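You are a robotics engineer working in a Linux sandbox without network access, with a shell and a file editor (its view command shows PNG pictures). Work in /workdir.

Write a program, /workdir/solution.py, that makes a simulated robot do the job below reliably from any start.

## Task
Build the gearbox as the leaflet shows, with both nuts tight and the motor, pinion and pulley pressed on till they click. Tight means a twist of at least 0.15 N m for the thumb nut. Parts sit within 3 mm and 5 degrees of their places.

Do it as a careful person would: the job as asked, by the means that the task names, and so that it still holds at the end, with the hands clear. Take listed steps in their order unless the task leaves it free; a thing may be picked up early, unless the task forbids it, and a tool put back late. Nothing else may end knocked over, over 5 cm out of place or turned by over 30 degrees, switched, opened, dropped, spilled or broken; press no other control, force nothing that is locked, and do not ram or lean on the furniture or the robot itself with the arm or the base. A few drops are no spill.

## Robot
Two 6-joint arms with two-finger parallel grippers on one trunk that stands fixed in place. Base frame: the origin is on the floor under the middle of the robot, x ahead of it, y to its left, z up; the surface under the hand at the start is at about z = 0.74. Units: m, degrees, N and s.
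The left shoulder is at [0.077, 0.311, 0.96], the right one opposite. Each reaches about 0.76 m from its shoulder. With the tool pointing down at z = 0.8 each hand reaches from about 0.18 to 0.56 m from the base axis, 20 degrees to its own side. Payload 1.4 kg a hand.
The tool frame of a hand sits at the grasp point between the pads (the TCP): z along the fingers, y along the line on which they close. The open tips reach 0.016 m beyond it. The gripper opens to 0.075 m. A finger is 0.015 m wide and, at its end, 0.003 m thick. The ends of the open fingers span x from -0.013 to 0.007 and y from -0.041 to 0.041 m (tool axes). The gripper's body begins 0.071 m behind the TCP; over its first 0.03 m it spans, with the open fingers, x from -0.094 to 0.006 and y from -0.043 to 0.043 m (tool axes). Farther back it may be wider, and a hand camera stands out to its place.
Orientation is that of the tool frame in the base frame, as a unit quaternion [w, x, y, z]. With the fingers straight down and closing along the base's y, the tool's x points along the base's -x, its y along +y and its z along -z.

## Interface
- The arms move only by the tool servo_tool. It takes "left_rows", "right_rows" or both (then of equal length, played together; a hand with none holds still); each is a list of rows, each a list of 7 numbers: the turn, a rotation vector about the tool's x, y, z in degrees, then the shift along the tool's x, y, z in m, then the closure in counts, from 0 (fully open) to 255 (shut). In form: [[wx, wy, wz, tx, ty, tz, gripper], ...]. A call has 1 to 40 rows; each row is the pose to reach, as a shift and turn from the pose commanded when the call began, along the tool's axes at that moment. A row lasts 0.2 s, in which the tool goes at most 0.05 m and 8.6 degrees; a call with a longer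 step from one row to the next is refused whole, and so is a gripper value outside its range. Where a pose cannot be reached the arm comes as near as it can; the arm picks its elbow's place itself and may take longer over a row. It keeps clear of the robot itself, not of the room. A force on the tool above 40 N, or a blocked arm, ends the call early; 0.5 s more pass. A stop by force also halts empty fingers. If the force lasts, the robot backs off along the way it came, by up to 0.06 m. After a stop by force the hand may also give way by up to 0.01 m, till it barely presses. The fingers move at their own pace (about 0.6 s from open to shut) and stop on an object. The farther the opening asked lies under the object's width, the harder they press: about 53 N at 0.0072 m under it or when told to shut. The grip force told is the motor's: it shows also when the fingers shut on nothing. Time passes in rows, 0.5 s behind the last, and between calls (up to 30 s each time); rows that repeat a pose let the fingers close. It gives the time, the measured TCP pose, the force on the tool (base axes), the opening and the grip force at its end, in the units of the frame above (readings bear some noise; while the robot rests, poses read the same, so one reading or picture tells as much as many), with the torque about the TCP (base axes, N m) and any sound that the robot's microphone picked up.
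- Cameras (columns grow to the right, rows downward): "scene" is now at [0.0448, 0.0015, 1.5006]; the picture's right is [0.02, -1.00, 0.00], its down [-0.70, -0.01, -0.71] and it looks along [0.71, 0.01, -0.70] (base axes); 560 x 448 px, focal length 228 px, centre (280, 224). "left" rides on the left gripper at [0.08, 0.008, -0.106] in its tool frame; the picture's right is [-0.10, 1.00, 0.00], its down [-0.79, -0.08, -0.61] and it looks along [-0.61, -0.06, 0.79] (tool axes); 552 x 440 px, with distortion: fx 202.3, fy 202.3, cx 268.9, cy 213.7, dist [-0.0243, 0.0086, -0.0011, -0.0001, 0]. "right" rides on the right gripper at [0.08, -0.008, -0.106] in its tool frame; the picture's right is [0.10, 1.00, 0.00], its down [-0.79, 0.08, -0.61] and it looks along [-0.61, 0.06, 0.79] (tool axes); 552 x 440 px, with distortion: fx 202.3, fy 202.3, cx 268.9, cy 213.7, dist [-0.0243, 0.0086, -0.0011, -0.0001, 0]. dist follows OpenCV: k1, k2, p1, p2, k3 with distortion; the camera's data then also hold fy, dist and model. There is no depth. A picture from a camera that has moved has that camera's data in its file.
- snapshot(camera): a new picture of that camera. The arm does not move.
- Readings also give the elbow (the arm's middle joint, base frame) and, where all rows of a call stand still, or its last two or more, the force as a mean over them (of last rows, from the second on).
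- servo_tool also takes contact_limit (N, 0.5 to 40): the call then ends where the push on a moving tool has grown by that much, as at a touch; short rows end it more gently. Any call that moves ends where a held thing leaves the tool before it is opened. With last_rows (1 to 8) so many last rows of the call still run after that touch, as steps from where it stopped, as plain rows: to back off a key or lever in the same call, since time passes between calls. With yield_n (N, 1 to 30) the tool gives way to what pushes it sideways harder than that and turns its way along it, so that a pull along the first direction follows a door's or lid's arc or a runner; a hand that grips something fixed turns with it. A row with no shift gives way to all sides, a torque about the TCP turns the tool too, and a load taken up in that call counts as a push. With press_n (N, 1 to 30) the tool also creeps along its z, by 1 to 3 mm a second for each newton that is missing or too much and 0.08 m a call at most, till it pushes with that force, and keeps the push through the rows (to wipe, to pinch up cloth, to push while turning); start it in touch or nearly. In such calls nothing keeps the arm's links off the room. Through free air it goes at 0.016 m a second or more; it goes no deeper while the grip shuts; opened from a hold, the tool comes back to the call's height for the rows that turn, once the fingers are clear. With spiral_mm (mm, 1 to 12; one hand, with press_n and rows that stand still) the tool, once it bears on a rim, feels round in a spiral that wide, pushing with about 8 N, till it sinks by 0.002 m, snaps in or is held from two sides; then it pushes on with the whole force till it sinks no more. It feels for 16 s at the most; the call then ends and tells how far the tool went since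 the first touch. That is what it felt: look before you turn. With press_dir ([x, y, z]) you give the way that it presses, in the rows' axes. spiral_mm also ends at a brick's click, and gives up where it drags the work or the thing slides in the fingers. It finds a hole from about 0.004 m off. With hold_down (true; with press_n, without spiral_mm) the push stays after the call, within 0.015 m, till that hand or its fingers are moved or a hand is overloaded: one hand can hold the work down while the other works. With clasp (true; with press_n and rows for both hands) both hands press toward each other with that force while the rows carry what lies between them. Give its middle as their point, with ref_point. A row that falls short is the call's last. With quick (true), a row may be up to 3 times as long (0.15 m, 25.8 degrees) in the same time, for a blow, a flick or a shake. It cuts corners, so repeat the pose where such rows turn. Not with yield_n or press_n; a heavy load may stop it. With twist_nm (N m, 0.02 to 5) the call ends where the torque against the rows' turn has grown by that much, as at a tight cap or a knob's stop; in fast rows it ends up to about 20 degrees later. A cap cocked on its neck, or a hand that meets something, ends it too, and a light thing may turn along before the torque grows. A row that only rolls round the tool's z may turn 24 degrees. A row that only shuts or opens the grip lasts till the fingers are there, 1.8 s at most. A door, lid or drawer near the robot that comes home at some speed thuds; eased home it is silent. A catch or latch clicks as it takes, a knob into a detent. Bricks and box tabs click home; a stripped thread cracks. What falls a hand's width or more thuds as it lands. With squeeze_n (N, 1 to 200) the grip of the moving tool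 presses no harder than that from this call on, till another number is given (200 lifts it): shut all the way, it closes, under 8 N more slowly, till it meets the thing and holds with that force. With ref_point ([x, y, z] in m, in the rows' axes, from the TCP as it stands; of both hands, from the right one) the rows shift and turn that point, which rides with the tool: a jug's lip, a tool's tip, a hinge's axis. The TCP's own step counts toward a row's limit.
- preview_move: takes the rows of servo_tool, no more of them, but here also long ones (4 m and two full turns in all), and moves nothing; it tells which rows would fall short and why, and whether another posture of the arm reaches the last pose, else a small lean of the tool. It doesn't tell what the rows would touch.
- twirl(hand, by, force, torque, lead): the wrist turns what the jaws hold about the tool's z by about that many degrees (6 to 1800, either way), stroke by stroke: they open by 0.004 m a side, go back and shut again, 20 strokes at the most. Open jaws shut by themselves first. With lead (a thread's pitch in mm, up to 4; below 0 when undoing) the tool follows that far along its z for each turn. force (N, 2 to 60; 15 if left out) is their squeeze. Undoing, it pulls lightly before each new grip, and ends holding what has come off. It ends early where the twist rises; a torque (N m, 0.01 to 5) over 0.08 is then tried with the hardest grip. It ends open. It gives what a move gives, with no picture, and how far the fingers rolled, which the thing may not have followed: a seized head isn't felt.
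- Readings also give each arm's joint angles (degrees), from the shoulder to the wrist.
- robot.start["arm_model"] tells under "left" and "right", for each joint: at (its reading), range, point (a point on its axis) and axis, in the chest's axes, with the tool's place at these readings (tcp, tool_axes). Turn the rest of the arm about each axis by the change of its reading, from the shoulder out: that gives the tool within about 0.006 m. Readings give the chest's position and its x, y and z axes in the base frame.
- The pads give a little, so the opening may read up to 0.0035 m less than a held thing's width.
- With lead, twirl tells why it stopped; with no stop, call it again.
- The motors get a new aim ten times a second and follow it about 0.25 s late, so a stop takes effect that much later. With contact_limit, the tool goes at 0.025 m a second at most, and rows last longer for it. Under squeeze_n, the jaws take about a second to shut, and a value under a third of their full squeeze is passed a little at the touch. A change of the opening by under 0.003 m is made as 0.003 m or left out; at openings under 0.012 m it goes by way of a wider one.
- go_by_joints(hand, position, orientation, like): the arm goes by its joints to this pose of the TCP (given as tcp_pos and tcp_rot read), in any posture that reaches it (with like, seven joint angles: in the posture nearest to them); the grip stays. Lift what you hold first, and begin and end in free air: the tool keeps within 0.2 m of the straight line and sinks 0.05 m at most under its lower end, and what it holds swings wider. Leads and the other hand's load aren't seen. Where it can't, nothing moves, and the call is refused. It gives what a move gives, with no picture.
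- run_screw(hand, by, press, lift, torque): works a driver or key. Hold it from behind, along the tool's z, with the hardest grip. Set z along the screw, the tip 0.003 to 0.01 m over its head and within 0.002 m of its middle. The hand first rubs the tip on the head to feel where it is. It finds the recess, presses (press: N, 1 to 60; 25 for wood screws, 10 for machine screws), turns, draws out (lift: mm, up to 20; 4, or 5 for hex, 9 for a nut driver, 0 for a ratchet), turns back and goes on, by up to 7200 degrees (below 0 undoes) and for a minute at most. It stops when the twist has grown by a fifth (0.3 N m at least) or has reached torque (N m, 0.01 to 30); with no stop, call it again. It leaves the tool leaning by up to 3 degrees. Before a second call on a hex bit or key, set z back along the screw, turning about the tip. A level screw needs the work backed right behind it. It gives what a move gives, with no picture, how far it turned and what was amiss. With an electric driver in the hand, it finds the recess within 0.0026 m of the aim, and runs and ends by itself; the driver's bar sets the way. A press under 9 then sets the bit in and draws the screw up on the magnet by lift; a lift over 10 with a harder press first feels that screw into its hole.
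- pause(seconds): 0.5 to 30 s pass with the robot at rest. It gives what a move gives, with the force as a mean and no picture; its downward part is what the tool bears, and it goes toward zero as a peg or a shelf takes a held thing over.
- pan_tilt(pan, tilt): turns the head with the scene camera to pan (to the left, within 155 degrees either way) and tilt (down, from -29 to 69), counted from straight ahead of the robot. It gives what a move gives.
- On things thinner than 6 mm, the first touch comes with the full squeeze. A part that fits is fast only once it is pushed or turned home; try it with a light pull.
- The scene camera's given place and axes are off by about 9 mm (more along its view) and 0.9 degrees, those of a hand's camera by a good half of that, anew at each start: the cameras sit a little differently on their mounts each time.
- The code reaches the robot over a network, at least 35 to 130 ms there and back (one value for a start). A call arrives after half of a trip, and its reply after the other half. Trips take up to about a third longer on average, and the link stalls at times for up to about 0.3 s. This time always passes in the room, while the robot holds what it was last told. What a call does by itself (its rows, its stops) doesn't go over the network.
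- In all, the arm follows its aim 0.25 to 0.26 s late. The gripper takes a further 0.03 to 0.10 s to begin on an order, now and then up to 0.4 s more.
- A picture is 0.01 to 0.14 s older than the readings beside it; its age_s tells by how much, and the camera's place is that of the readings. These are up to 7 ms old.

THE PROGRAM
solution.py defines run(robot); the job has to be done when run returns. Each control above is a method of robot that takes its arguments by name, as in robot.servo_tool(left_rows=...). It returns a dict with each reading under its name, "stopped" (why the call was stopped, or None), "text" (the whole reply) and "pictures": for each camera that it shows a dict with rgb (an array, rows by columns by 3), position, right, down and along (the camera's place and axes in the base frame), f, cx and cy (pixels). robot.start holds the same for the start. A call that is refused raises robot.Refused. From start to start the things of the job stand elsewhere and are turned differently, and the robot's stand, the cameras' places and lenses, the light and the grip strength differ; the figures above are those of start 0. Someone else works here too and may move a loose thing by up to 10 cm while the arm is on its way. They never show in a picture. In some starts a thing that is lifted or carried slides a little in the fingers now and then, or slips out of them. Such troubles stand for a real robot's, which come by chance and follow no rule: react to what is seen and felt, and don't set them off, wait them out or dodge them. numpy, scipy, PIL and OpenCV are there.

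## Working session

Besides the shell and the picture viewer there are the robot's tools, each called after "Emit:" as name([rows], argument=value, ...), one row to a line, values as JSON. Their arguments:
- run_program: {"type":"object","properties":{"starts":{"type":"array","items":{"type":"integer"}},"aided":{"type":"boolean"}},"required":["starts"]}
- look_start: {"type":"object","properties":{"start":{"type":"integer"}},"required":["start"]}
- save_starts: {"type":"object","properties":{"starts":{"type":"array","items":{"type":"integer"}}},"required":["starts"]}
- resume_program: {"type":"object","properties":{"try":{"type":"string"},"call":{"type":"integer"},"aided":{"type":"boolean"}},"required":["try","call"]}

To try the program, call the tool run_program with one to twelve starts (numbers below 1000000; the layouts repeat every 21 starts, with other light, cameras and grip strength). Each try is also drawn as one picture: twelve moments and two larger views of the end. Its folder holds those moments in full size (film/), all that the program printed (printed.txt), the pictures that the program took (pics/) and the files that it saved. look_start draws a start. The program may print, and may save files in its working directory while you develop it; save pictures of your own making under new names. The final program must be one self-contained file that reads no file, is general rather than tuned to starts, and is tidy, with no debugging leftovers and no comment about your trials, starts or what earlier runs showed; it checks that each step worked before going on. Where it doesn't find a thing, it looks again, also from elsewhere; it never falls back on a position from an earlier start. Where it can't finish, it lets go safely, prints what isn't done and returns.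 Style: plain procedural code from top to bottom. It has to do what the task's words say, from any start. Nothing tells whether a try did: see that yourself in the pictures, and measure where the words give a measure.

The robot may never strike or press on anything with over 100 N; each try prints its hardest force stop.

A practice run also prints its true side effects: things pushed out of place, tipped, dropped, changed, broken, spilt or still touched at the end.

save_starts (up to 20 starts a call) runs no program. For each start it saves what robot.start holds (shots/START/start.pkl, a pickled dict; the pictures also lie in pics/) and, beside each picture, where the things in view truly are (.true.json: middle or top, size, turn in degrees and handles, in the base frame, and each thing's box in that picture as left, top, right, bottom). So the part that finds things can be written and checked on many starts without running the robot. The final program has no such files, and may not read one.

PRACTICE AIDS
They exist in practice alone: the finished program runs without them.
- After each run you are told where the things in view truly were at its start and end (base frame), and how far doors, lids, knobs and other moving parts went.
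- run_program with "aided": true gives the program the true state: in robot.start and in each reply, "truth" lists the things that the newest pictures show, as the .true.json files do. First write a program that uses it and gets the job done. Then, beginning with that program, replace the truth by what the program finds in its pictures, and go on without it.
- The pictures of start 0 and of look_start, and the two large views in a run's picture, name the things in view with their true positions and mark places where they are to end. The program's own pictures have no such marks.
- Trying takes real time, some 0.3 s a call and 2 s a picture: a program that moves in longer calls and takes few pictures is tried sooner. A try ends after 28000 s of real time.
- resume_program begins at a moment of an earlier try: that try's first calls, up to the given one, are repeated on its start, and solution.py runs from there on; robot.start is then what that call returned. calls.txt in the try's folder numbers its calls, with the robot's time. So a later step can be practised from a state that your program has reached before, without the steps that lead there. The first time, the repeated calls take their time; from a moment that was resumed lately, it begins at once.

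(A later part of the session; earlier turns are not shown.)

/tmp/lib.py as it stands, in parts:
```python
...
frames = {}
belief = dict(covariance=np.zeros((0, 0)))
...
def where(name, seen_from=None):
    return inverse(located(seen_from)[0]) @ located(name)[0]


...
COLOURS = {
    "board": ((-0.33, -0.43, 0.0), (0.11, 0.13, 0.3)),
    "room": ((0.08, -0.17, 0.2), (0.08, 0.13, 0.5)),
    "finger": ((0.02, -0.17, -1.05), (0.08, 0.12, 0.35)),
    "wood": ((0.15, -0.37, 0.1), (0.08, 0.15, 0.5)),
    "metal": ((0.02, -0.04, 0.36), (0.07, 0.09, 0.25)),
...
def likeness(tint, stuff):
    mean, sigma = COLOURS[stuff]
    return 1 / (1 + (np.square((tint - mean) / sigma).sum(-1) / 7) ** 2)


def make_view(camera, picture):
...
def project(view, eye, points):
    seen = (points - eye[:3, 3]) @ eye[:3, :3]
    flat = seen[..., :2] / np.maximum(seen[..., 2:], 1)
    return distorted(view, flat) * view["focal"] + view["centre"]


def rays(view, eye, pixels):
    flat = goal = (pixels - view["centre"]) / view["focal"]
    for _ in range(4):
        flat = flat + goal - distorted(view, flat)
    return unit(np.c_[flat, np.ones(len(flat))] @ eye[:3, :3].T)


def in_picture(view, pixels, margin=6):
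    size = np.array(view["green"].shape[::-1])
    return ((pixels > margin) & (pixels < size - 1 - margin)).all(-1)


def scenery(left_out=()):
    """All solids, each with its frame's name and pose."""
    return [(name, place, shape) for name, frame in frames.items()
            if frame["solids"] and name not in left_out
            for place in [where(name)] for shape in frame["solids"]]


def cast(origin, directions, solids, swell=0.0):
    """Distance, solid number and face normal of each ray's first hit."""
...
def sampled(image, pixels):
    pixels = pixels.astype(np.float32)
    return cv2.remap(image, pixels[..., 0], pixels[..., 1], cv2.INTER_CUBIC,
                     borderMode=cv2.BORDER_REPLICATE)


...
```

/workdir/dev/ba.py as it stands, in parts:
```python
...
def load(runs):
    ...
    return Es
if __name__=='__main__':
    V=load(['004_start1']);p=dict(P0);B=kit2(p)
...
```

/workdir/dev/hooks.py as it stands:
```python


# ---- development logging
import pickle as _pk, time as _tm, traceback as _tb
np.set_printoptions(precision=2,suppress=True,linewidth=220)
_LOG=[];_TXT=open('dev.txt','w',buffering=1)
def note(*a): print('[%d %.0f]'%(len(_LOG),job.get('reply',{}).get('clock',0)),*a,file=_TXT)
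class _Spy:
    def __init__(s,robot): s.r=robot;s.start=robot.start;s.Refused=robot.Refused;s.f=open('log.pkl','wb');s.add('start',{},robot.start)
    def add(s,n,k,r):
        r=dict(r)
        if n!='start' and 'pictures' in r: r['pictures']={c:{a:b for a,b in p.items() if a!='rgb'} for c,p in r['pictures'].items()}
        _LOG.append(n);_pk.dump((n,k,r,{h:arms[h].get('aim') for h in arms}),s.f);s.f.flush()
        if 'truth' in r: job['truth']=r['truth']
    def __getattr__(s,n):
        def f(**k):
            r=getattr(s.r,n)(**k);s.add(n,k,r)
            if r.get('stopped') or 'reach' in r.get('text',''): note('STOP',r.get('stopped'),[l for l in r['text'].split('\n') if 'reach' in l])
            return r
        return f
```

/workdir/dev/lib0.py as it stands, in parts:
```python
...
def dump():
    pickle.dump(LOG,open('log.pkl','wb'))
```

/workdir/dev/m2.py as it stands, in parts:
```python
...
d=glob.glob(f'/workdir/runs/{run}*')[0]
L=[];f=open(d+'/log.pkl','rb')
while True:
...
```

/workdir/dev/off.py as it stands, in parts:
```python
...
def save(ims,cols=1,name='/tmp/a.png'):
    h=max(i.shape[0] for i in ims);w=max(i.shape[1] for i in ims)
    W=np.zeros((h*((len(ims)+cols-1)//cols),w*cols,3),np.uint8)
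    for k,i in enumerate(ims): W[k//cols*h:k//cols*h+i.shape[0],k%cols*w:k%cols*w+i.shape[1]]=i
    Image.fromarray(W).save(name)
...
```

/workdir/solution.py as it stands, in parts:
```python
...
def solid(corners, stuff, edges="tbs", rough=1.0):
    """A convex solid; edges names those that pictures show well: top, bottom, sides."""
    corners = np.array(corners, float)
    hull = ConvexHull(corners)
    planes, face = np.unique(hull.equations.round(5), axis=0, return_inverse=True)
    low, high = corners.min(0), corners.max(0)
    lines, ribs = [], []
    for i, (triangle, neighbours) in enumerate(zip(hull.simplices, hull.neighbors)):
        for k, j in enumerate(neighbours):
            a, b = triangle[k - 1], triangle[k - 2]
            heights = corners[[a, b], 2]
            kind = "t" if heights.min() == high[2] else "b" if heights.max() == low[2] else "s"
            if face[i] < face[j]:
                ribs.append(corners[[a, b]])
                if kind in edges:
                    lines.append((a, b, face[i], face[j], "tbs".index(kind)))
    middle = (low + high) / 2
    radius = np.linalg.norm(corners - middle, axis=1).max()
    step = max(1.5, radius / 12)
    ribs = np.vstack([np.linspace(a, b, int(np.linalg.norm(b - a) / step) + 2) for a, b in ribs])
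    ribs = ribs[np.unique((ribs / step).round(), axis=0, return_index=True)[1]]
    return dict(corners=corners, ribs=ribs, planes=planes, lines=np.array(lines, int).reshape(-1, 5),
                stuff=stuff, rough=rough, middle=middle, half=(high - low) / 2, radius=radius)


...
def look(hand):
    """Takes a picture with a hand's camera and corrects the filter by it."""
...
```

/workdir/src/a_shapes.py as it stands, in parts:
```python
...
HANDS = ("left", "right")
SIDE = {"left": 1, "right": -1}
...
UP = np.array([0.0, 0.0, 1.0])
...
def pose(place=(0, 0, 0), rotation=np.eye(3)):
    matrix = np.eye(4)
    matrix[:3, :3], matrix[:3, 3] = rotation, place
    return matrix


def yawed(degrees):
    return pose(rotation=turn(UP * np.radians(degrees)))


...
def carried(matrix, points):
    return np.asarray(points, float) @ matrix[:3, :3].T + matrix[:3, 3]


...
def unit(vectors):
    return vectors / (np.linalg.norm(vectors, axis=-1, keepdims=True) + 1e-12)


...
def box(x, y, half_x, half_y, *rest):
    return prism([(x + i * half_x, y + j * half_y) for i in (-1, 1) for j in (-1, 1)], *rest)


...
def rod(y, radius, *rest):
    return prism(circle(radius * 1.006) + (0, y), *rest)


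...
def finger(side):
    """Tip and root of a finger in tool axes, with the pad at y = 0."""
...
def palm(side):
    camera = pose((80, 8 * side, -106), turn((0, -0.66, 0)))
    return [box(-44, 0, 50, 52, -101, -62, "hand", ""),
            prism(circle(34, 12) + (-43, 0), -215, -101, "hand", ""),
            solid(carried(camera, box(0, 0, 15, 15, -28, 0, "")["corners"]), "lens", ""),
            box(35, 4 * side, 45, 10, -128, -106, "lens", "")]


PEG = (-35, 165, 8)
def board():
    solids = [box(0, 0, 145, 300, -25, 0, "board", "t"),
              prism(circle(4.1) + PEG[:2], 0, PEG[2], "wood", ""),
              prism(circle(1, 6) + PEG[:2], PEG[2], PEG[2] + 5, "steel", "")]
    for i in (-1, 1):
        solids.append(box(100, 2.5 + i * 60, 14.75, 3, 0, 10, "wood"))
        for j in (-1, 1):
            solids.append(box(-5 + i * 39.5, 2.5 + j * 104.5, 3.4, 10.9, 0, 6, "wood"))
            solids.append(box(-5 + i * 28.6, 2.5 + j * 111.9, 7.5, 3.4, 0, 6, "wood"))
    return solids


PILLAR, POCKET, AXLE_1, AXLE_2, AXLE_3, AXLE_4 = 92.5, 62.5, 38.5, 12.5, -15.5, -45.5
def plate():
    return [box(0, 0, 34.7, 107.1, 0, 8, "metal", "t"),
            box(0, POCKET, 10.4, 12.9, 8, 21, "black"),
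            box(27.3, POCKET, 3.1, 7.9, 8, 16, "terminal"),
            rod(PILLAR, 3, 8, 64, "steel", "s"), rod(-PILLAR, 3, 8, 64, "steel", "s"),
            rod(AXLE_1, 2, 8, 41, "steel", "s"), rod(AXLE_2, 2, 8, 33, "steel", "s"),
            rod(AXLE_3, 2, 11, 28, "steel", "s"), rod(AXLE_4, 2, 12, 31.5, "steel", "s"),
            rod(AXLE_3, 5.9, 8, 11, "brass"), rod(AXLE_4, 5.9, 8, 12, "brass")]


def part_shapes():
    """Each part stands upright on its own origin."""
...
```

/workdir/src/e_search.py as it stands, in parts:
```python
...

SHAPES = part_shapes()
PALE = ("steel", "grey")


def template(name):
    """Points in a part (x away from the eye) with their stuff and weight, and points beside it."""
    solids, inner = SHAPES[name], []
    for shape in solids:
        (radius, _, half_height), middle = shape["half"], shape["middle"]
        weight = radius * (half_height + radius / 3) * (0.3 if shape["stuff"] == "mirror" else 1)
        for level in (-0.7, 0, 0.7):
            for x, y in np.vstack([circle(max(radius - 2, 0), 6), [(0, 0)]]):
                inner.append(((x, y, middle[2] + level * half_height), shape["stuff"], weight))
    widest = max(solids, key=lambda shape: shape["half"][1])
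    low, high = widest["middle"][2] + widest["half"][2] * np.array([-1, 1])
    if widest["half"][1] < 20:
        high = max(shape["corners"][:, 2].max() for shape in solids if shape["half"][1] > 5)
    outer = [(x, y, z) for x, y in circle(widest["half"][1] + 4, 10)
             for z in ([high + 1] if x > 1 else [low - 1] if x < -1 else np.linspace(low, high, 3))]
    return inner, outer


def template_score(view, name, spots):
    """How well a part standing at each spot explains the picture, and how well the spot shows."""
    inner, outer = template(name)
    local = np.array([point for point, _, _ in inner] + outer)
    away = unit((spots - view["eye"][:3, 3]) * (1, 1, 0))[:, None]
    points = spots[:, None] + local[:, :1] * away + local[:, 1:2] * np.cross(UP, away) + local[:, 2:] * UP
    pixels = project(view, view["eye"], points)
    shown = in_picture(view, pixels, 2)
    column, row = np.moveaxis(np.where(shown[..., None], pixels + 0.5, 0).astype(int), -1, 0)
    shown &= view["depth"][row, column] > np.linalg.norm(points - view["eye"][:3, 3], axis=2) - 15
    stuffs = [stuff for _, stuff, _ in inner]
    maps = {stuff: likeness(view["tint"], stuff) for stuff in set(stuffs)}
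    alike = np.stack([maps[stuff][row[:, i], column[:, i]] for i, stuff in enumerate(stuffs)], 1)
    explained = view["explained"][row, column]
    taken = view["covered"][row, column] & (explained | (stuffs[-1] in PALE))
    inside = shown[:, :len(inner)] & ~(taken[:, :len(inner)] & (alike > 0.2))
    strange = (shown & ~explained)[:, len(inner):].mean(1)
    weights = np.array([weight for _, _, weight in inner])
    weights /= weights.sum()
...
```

```bash
cd /workdir/dev && cat > replay.py <<'E'
# replay.py RUN : replays a run's own solution.py on its log, dumping the state after each look
import sys,glob,pickle,os,numpy as np
from PIL import Image
d=glob.glob(f'/workdir/runs/{sys.argv[1]}*')[0]
L=[];f=open(d+'/log.pkl','rb')
while True:
    try:L.append(pickle.load(f))
    except EOFError:break
os.makedirs('/tmp/rp'+sys.argv[1],exist_ok=True);os.chdir('/tmp/rp'+sys.argv[1])
G={'__name__':'x'};exec(compile(open(d+'/solution.py').read(),'sol','exec'),G)
files={c:sorted(glob.glob(f'{d}/pics/*_{c}.png'),key=lambda f:int(os.path.basename(f).split('_')[0]))[1:] for c in('left','right','scene')}
class R:
    class Refused(Exception):pass
    start=L[0][2];i=0;last=None
    def __getattr__(s,n):
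        def f(**k):
            R.i+=1;m,kk,r,_=L[R.i];assert m==n,(R.i,m,n)
            r=dict(r)
            if 'pictures' in r:
                for c in list(r['pictures']):
                    R.last=files[c].pop(0);r['pictures']={c:dict(r['pictures'][c],rgb=np.array(Image.open(R.last).convert('RGB')))}
            return r
        return f
out=[];look=G['look']
def look2(h):
    v=look(h)
    out.append(dict(i=R.i+1,hand=h,file=R.last,pic=L[R.i][2]['pictures'][h],eye=v['eye'],poses={n:G['where'](n) for n in G['frames']},parents={n:f['parent'] for n,f in G['frames'].items()}))
    return v
G['look']=look2
try:G['run'](R())
except Exception as e:print(repr(e))
pickle.dump(out,open(d+'/views.pkl','wb'));print(len(out))
E
(python3 replay.py 011_start1 & python3 replay.py 011_start2; wait; python3 replay.py 008_start5 & python3 replay.py 008_start1; wait) 2>&1 | tail; diff <(cut -c1-60 /tmp/rp011_start1/dev.txt) <(cut -c1-60 ../runs/011_start1/dev.txt) | wc -l
```

```text
135
142
15
16
455
```

```bash
cd /workdir/dev && diff <(cut -c1-90 /tmp/rp011_start1/dev.txt) <(cut -c1-90 ../runs/011_start1/dev.txt) | head -8; tail -3 /tmp/rp011_start1/dev.txt | cut -c1-100; grep "left \[" /tmp/rp011_start1/dev.txt | cut -c1-70 | tail -3
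cd /workdir && python3 - <<'E'
s=open('src/e_search.py').read()
a=s.index('SHAPES = part_shapes()')
s=s[:a]+'''SHAPES = part_shapes()


def explain(view, left_out=()):
    """Notes how far the known things let the eye see, and how well they account for each pixel."""
    solids, size = scenery(left_out), view["green"].shape
    pixels = np.argwhere(np.ones((size[0] // 2, size[1] // 2)))[:, ::-1] * 2.0 + 0.5
    depth, hit, _ = cast(view["eye"][:3, 3], rays(view, view["eye"], pixels), solids, 1.0)
    stuff = np.array([list(COLOURS).index(shape["stuff"]) if shape["stuff"] in COLOURS else 2
                      for _, _, shape in solids] + [1])[hit]
    view["depth"], stuff = (a.reshape(size[0] // 2, -1).repeat(2, 0).repeat(2, 1) for a in (depth, stuff))
    view["open"] = stuff > 2
    view["open"] |= stuff == 0
    view["explained"] = np.minimum(2 * likeness(view["tint"], "board"), 1)
    view["explained"][view["green"] & (likeness(view["tint"], "teal") < 0.4)] = 1
    for number, kind in enumerate(COLOURS):
        own = stuff == number
        fits = np.minimum(3 * likeness(view["tint"][own], kind), 1)
        view["explained"][own] = np.maximum(view["explained"][own], fits)


def skin(name, sight):
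    """Evenly spread points on a part's side that faces along -sight, with the stuff at each."""
    solids = [(name, pose(), shape) for shape in SHAPES[name]]
    corners = np.vstack([shape["corners"] for shape in SHAPES[name]])
    right = unit(np.cross(sight, UP))
    plane = np.array([right, np.cross(sight, right)])
    low, high = (corners @ plane.T).min(0), (corners @ plane.T).max(0)
    marks = (np.argwhere(np.ones((9, 11))) + 0.5) / (9, 11)
    origin = -2000 * sight
    directions = unit((low + marks * (high - low)) @ plane - origin)
    depth, hit, _ = cast(origin, directions, solids, -0.7)
    met = hit >= 0
    return origin + directions[met] * depth[met, None], np.array([s["stuff"] for s in SHAPES[name]])[hit[met]]


def gains(view, name, spots):
    """How much better the picture is explained by the part standing at each spot, and how well it shows."""
    gain, shows = np.zeros((2, len(spots)))
    sights = unit(spots - view["eye"][:3, 3])
    kinds, kind = np.unique((sights * 3).round(), axis=0, return_inverse=True)
    maps = {shape["stuff"]: np.minimum(1.5 * likeness(view["tint"], shape["stuff"]), 1) for shape in SHAPES[name]}
    for number in range(len(kinds)):
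        own = kind == number
        local, stuffs = skin(name, unit(sights[own].mean(0)))
        points = spots[own, None] + local
        pixels = project(view, view["eye"], points)
        shown = in_picture(view, pixels, 2)
        column, row = np.moveaxis(np.where(shown[..., None], pixels + 0.5, 0).astype(int), -1, 0)
        shown &= view["open"][row, column]
        shown &= view["depth"][row, column] > np.linalg.norm(points - view["eye"][:3, 3], axis=2) - 12
        alike = np.stack([maps[stuff][row[:, i], column[:, i]] for i, stuff in enumerate(stuffs)], 1)
        weights = np.where(stuffs == "mirror", 0.3, 1)
        gain[own] = ((alike - view["explained"][row, column]) * shown) @ weights / weights.sum()
        shows[own] = shown @ weights / weights.sum()
    near = np.minimum(220 / np.linalg.norm(spots - view["eye"][:3, 3], axis=1), 1) ** 2
    return gain * near, shows * near


def best_spot(views, name, spots):
    gain, shows = np.sum([gains(view, name, spots) for view in views], 0)
    scores = gain / (shows + 0.2)
    return spots[scores.argmax()], scores.max()


def grid(middle, half_x, half_y, step):
    x, y = np.mgrid[-half_x:half_x + 0.1:step, -half_y:half_y + 0.1:step]
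    return np.c_[x.ravel(), y.ravel(), 0 * x.ravel()] + middle


def search(views, name):
    """The likeliest place of an upright part on the board, with its score."""
    spots = grid((0, 0, 0), 144, 300, 4)
    spots[(np.abs(spots - where("plate")[:3, 3])[:, :2] < (35, 107)).all(1), 2] = 8
    spot = best_spot(views, name, spots)[0]
    found = [best_spot(views, name, grid(spot, 5, 5, 1))]
    if name == "pinion":
        spot, score = best_spot(views, name, grid(PEG, 1, 1, 1))
        found.append((spot, score + 0.1))
    spot, score = max(found, key=lambda item: item[1])
    return pose(spot), score


def search_bridge(views):
    """The likeliest pose of the bridge bar, from a plan of the metal that nothing explains."""
    spots = grid((0, 0, 15), 170, 320, 2)
    plan, seen = np.zeros((2, len(spots)), np.float32)
    for view in views:
        pixels = project(view, view["eye"], spots)
        shown = in_picture(view, pixels, 2)
        column, row = np.where(shown[:, None], pixels + 0.5, 0).astype(int).T
        shown &= view["depth"][row, column] > np.linalg.norm(spots - view["eye"][:3, 3], axis=1) - 15
        shown &= view["open"][row, column]
        alike = np.minimum(1.5 * likeness(view["tint"][row, column], "metal"), 1)
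        plan += shown * (alike - view["explained"][row, column])
        seen += shown
    plan = (plan / np.maximum(seen, 1)).reshape(171, 321)
    found = []
    for heading in range(-90, 90, 2):
        x, y, _ = np.abs(carried(yawed(-heading), grid((0, 0, 0), 110, 110, 2))).T
        inside = (x < 11) & (y < 104)
        match = cv2.filter2D(plan, -1, inside.reshape(111, 111) / inside.sum(), borderType=cv2.BORDER_CONSTANT)
        found.append((pose(spots[match.argmax()] - 5 * UP) @ yawed(heading), match.max()))
    return max(found, key=lambda item: item[1])
'''
open('src/e_search.py','w').write(s)
s=open('src/a_shapes.py').read()
s=s.replace('''    for i in (-1, 1):
        solids.append(box(100''','''    solids.append(box(-130, 232, 10, 53, 0, 0.2, "label", ""))
    for i in (-1, 1):
        solids.append(box(100''')
s=s.replace('rod(AXLE_1, 2, 8, 41,','rod(AXLE_1, 2, 8, 42,').replace('rod(AXLE_2, 2, 8, 33,','rod(AXLE_2, 2, 8, 34,').replace('rod(AXLE_3, 2, 11, 28,','rod(AXLE_3, 2, 11, 26,').replace('rod(AXLE_4, 2, 12, 31.5,','rod(AXLE_4, 2, 12, 33,')
open('src/a_shapes.py','w').write(s)
E
cd dev; cat >> off.py <<'E'
def views_of(run): return pickle.load(open(glob.glob(f'/workdir/runs/{run}*/views.pkl')[0],'rb'))
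def stage(d,parts=True):
    "flat world with the poses of a dumped look"
    frames.clear();belief['covariance']=np.zeros((0,0))
    sol={'board':board(),'plate':plate(),**SHAPES}
    for h in HANDS:
        sol[h+' palm']=palm(SIDE[h])
        for s in(-1,1): sol[h,s]=finger(s)
    for n,T in d['poses'].items():
        if n in HANDS: n=n+' palm'
        if n in SHAPES and not parts: continue
        frames[n]=dict(parent=None,local=T,solids=sol.get(n,[]))
    v=make_view(d['hand'],dict(d['pic'],rgb=np.array(Image.open(d['file']).convert('RGB'))));v['eye']=d['eye']
    return v
E
cat > v6.py <<'E'
from off import *
d=views_of('008_start5')[0];v=stage(d);im=np.array(Image.open(d['file']).convert('RGB'))
g=grid((0,0,0),160,320,.5);p=project(v,v['eye'],g).astype(np.float32).reshape(641,1281,2)
out=[]
for d in (views_of('008_start5')[0],views_of('008_start5')[2]):
    v=stage(d);im=np.array(Image.open(d['file']).convert('RGB'));p=project(v,v['eye'],g).astype(np.float32).reshape(641,1281,2)
    out.append(cv2.remap(im,p[...,0],p[...,1],cv2.INTER_LINEAR)[:200,900:][::-1,::-1])
    m=(np.abs(g-(-130,232,0))[:,:2]<(6,40)).all(1);t=sampled(v['tint'],project(v,v['eye'],g[m])[None])[0];print(t.mean(0),t.std(0))
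save(out,2)
E
python3 v6.py
```

```text
2,4c2,4
< [19 26]    settle [2.97 0.34 1.84]
< [20 28]    settle [ 0.47  0.93 -0.23]
< [20 28] pick motor [-94.81 164.71   0.  ] off [-0.47 -0.93  0.23]
---
> [19 26]    settle [2.95 0.35 1.84]
> [20 28]    settle [ 0.45  0.94 -0.22]
> [20 28] pick motor [-94.81 164.71   0.  ] off [-0.45 -0.94  0.22]
  File "sol", line 1094, in travel
x.Failure: the way is blocked

[278 375] left [-0.29  0.16  0.33] [-0.29  0.14  0.26] sd [0.27 0.29 0
[307 420] left [-0.01  0.15  0.16] [-0.1   0.09  0.21] sd [0.17 0.13 0
[335 461] left [-0.11  0.63  0.17] [-0.26  0.52  0.21] sd [0.16 0.13 0
[-0.23 -0.33  0.02] [0.22 0.24 0.31]
[ 0.02 -0.16  0.19] [0.05 0.03 0.1 ]
```

View /tmp/a.png

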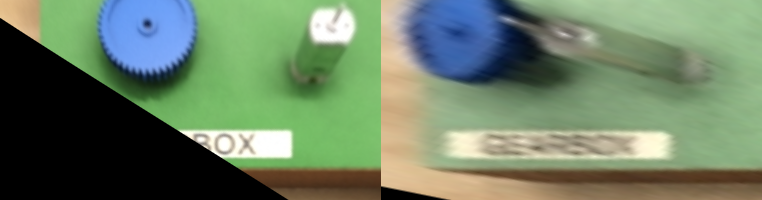

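```bash
cd /workdir; ls; wc -l src/* dev/*.py; cat dev/build.sh; cat src/a_shapes.py
```

```text
__pycache__
dev
pics
runs
shots
solution.py
src
start0
   172 src/a_shapes.py
   197 src/b_state.py
   265 src/c_vision.py
   142 src/d_motion.py
   148 src/e_search.py
   125 src/f_plan.py
    94 src/g_skills.py
    85 src/h_parts.py
    85 dev/ba.py
    23 dev/common.py
    15 dev/e1.py
    19 dev/e2.py
    32 dev/e3.py
    37 dev/e4.py
    20 dev/hooks.py
    42 dev/kin.py
    49 dev/lib0.py
    30 dev/lib1.py
    25 dev/m2.py
    35 dev/model0.py
    16 dev/mont.py
    57 dev/off.py
    32 dev/replay.py
    13 dev/t1.py
    31 dev/t2.py
    10 dev/t3.py
    17 dev/t4.py
    16 dev/t5.py
    33 dev/t6.py
    15 dev/t7.py
    14 dev/u1.py
    25 dev/u2.py
    14 dev/u3.py
    15 dev/u4.py
    57 dev/u5.py
    22 dev/u6.py
    24 dev/u7.py
    12 dev/u8.py
    18 dev/v1.py
    20 dev/v2.py
     9 dev/v3.py
     8 dev/v4.py
     7 dev/v5.py
     9 dev/v6.py
   192 dev/vis.py
    44 dev/x1.py
    31 dev/x2.py
    64 dev/x3.py
    21 dev/x4.py
    79 dev/x5.py
  2565 total
#!/bin/sh
# build.sh [experiment]
cd /workdir
if [ -n "$1" ]; then cat src/[a-z]_*.py dev/hooks.py dev/common.py dev/$1.py > solution.py; else cat src/[a-z]_*.py > solution.py; fi
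python3 -m py_compile solution.py && wc -l solution.py
"""Builds the gearbox of the leaflet.

Lengths are in millimetres. The bench frame sits on the middle of the green board, x away
from the robot, y to its left, z up. One Kalman filter holds the poses of the board, the
plate, the parts and the cameras, and the errors of the joints; every picture corrects it by
fitting the edges of the known shapes.
"""
import cv2
import numpy as np
from scipy.spatial import ConvexHull
from scipy.spatial.transform import Rotation

HANDS = ("left", "right")
SIDE = {"left": 1, "right": -1}
OTHER = {"left": "right", "right": "left"}
UP = np.array([0.0, 0.0, 1.0])


# ---------------------------------------------------------------- poses and shapes

def turn(vector):
    return cv2.Rodrigues(np.asarray(vector, float))[0]


def turn_vector(rotation):
    return Rotation.from_matrix(rotation[:3, :3]).as_rotvec()


def pose(place=(0, 0, 0), rotation=np.eye(3)):
    matrix = np.eye(4)
    matrix[:3, :3], matrix[:3, 3] = rotation, place
    return matrix


def yawed(degrees):
    return pose(rotation=turn(UP * np.radians(degrees)))


def inverse(matrix):
    return pose(-matrix[:3, 3] @ matrix[:3, :3], matrix[:3, :3].T)


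def carried(matrix, points):
    return np.asarray(points, float) @ matrix[:3, :3].T + matrix[:3, 3]


def cross_matrix(vector):
    x, y, z = vector
    return np.array([[0, -z, y], [z, 0, -x], [-y, x, 0]])


def unit(vectors):
    return vectors / (np.linalg.norm(vectors, axis=-1, keepdims=True) + 1e-12)


def solid(corners, stuff, edges="tbs", rough=1.0):
    """A convex solid; edges names those that pictures show well: top, bottom, sides."""
    corners = np.array(corners, float)
    hull = ConvexHull(corners)
    planes, face = np.unique(hull.equations.round(5), axis=0, return_inverse=True)
    low, high = corners.min(0), corners.max(0)
    lines, ribs = [], []
    for i, (triangle, neighbours) in enumerate(zip(hull.simplices, hull.neighbors)):
        for k, j in enumerate(neighbours):
            a, b = triangle[k - 1], triangle[k - 2]
            heights = corners[[a, b], 2]
            kind = "t" if heights.min() == high[2] else "b" if heights.max() == low[2] else "s"
            if face[i] < face[j]:
                ribs.append(corners[[a, b]])
                if kind in edges:
                    lines.append((a, b, face[i], face[j], "tbs".index(kind)))
    middle = (low + high) / 2
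    radius = np.linalg.norm(corners - middle, axis=1).max()
    step = max(1.5, radius / 12)
    ribs = np.vstack([np.linspace(a, b, int(np.linalg.norm(b - a) / step) + 2) for a, b in ribs])
    ribs = ribs[np.unique((ribs / step).round(), axis=0, return_index=True)[1]]
    return dict(corners=corners, ribs=ribs, planes=planes, lines=np.array(lines, int).reshape(-1, 5),
                stuff=stuff, rough=rough, middle=middle, half=(high - low) / 2, radius=radius)


def prism(outline, low, high, *looks):
    return solid([(x, y, z) for x, y in outline for z in (low, high)], *looks)


def box(x, y, half_x, half_y, *rest):
    return prism([(x + i * half_x, y + j * half_y) for i in (-1, 1) for j in (-1, 1)], *rest)


def circle(radius, count=24):
    angles = (np.arange(count) + 0.5) * 2 * np.pi / count
    return radius * np.c_[np.cos(angles), np.sin(angles)]


def rod(y, radius, *rest):
    return prism(circle(radius * 1.006) + (0, y), *rest)


def double_gear(radius, stuff):
    return [rod(0, radius, 9, 14, stuff, "tbs", 1.6), rod(0, 6.6, 0, 9, stuff, "bs", 1.6)]


def finger(side):
    """Tip and root of a finger in tool axes, with the pad at y = 0."""
    tip = [(6.7, 0, 16), (6.7, 2.85, 16), (-4.3, 0, 16), (-4.3, 2.6, 16)]
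    waist = [(6.9, 0, -6), (6.9, 6.6, -6), (-24.5, 0, -6), (-24.5, 6.6, -6)]
    root = [(7, 0, -66), (7, 22, -47), (7, 22, -66), (-51, 0, -35), (-51, 9, -35),
            (-94, 0, -51), (-94, 10, -51), (-94, 0, -66), (-94, 10, -66)]
    return [solid(np.multiply(tip + waist, (1, side, 1)), "finger", "ts"),
            solid(np.multiply(waist + root, (1, side, 1)), "hand", "")]


def palm(side):
    camera = pose((80, 8 * side, -106), turn((0, -0.66, 0)))
    return [box(-44, 0, 50, 52, -101, -62, "hand", ""),
            prism(circle(34, 12) + (-43, 0), -215, -101, "hand", ""),
            solid(carried(camera, box(0, 0, 15, 15, -28, 0, "")["corners"]), "lens", ""),
            box(35, 4 * side, 45, 10, -128, -106, "lens", "")]


PEG = (-35, 165, 8)


def board():
    solids = [box(0, 0, 145, 300, -25, 0, "board", "t"),
              prism(circle(4.1) + PEG[:2], 0, PEG[2], "wood", ""),
              prism(circle(1, 6) + PEG[:2], PEG[2], PEG[2] + 5, "steel", "")]
    solids.append(box(-130, 232, 10, 53, 0, 0.2, "label", ""))
    for i in (-1, 1):
        solids.append(box(100, 2.5 + i * 60, 14.75, 3, 0, 10, "wood"))
        for j in (-1, 1):
            solids.append(box(-5 + i * 39.5, 2.5 + j * 104.5, 3.4, 10.9, 0, 6, "wood"))
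            solids.append(box(-5 + i * 28.6, 2.5 + j * 111.9, 7.5, 3.4, 0, 6, "wood"))
    return solids


PILLAR, POCKET, AXLE_1, AXLE_2, AXLE_3, AXLE_4 = 92.5, 62.5, 38.5, 12.5, -15.5, -45.5


def plate():
    return [box(0, 0, 34.7, 107.1, 0, 8, "metal", "t"),
            box(0, POCKET, 10.4, 12.9, 8, 21, "black"),
            box(27.3, POCKET, 3.1, 7.9, 8, 16, "terminal"),
            rod(PILLAR, 3, 8, 64, "steel", "s"), rod(-PILLAR, 3, 8, 64, "steel", "s"),
            rod(AXLE_1, 2, 8, 42, "steel", "s"), rod(AXLE_2, 2, 8, 34, "steel", "s"),
            rod(AXLE_3, 2, 11, 26, "steel", "s"), rod(AXLE_4, 2, 12, 33, "steel", "s"),
            rod(AXLE_3, 5.9, 8, 11, "brass"), rod(AXLE_4, 5.9, 8, 12, "brass")]


def part_shapes():
    """Each part stands upright on its own origin."""
    can = np.clip(circle(10, 32), (-7.5, -10), (7.5, 10))
    sleeve = [rod(0, 7, 0, 40, "black")]
    nut = [rod(0, 11.8, 4, 14, "black"), rod(0, 7.5, 0, 4, "black", "bs")]
    return {
        "motor": [prism(can, 0, 23.5, "mirror", "bs"), prism(can, 23.5, 24, "metal", "t"),
                  rod(0, 1, 24, 34, "steel", "s")],
        "pinion": [rod(0, 6.6, 0, 10, "orange", "tbs", 1.6)],
        "long spacer": [rod(0, 6, 0, 19, "brass")],
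        "short spacer": [rod(0, 6, 0, 11, "grey")],
        "red gear": [rod(0, 24.5, 0, 5, "red", "tbs", 1.6), rod(0, 5.4, 5, 41, "red", "ts"),
                     rod(0, 3, 41, 50, "red", "ts")],
        "blue gear": double_gear(22.5, "blue"),
        "yellow gear": double_gear(20.3, "yellow"),
        "white gear": double_gear(18.3, "white"),
        "first sleeve": sleeve,
        "second sleeve": sleeve,
        "bridge": [box(0, 0, 11, 104.4, 0, 5, "metal", "t")],
        "first nut": nut,
        "second nut": nut,
        "pulley": [rod(0, 17.8, 9, 12, "teal", "t"), rod(0, 15, 3, 9, "teal", ""),
                   rod(0, 17.8, 0, 3, "teal", "b")],
    }
```

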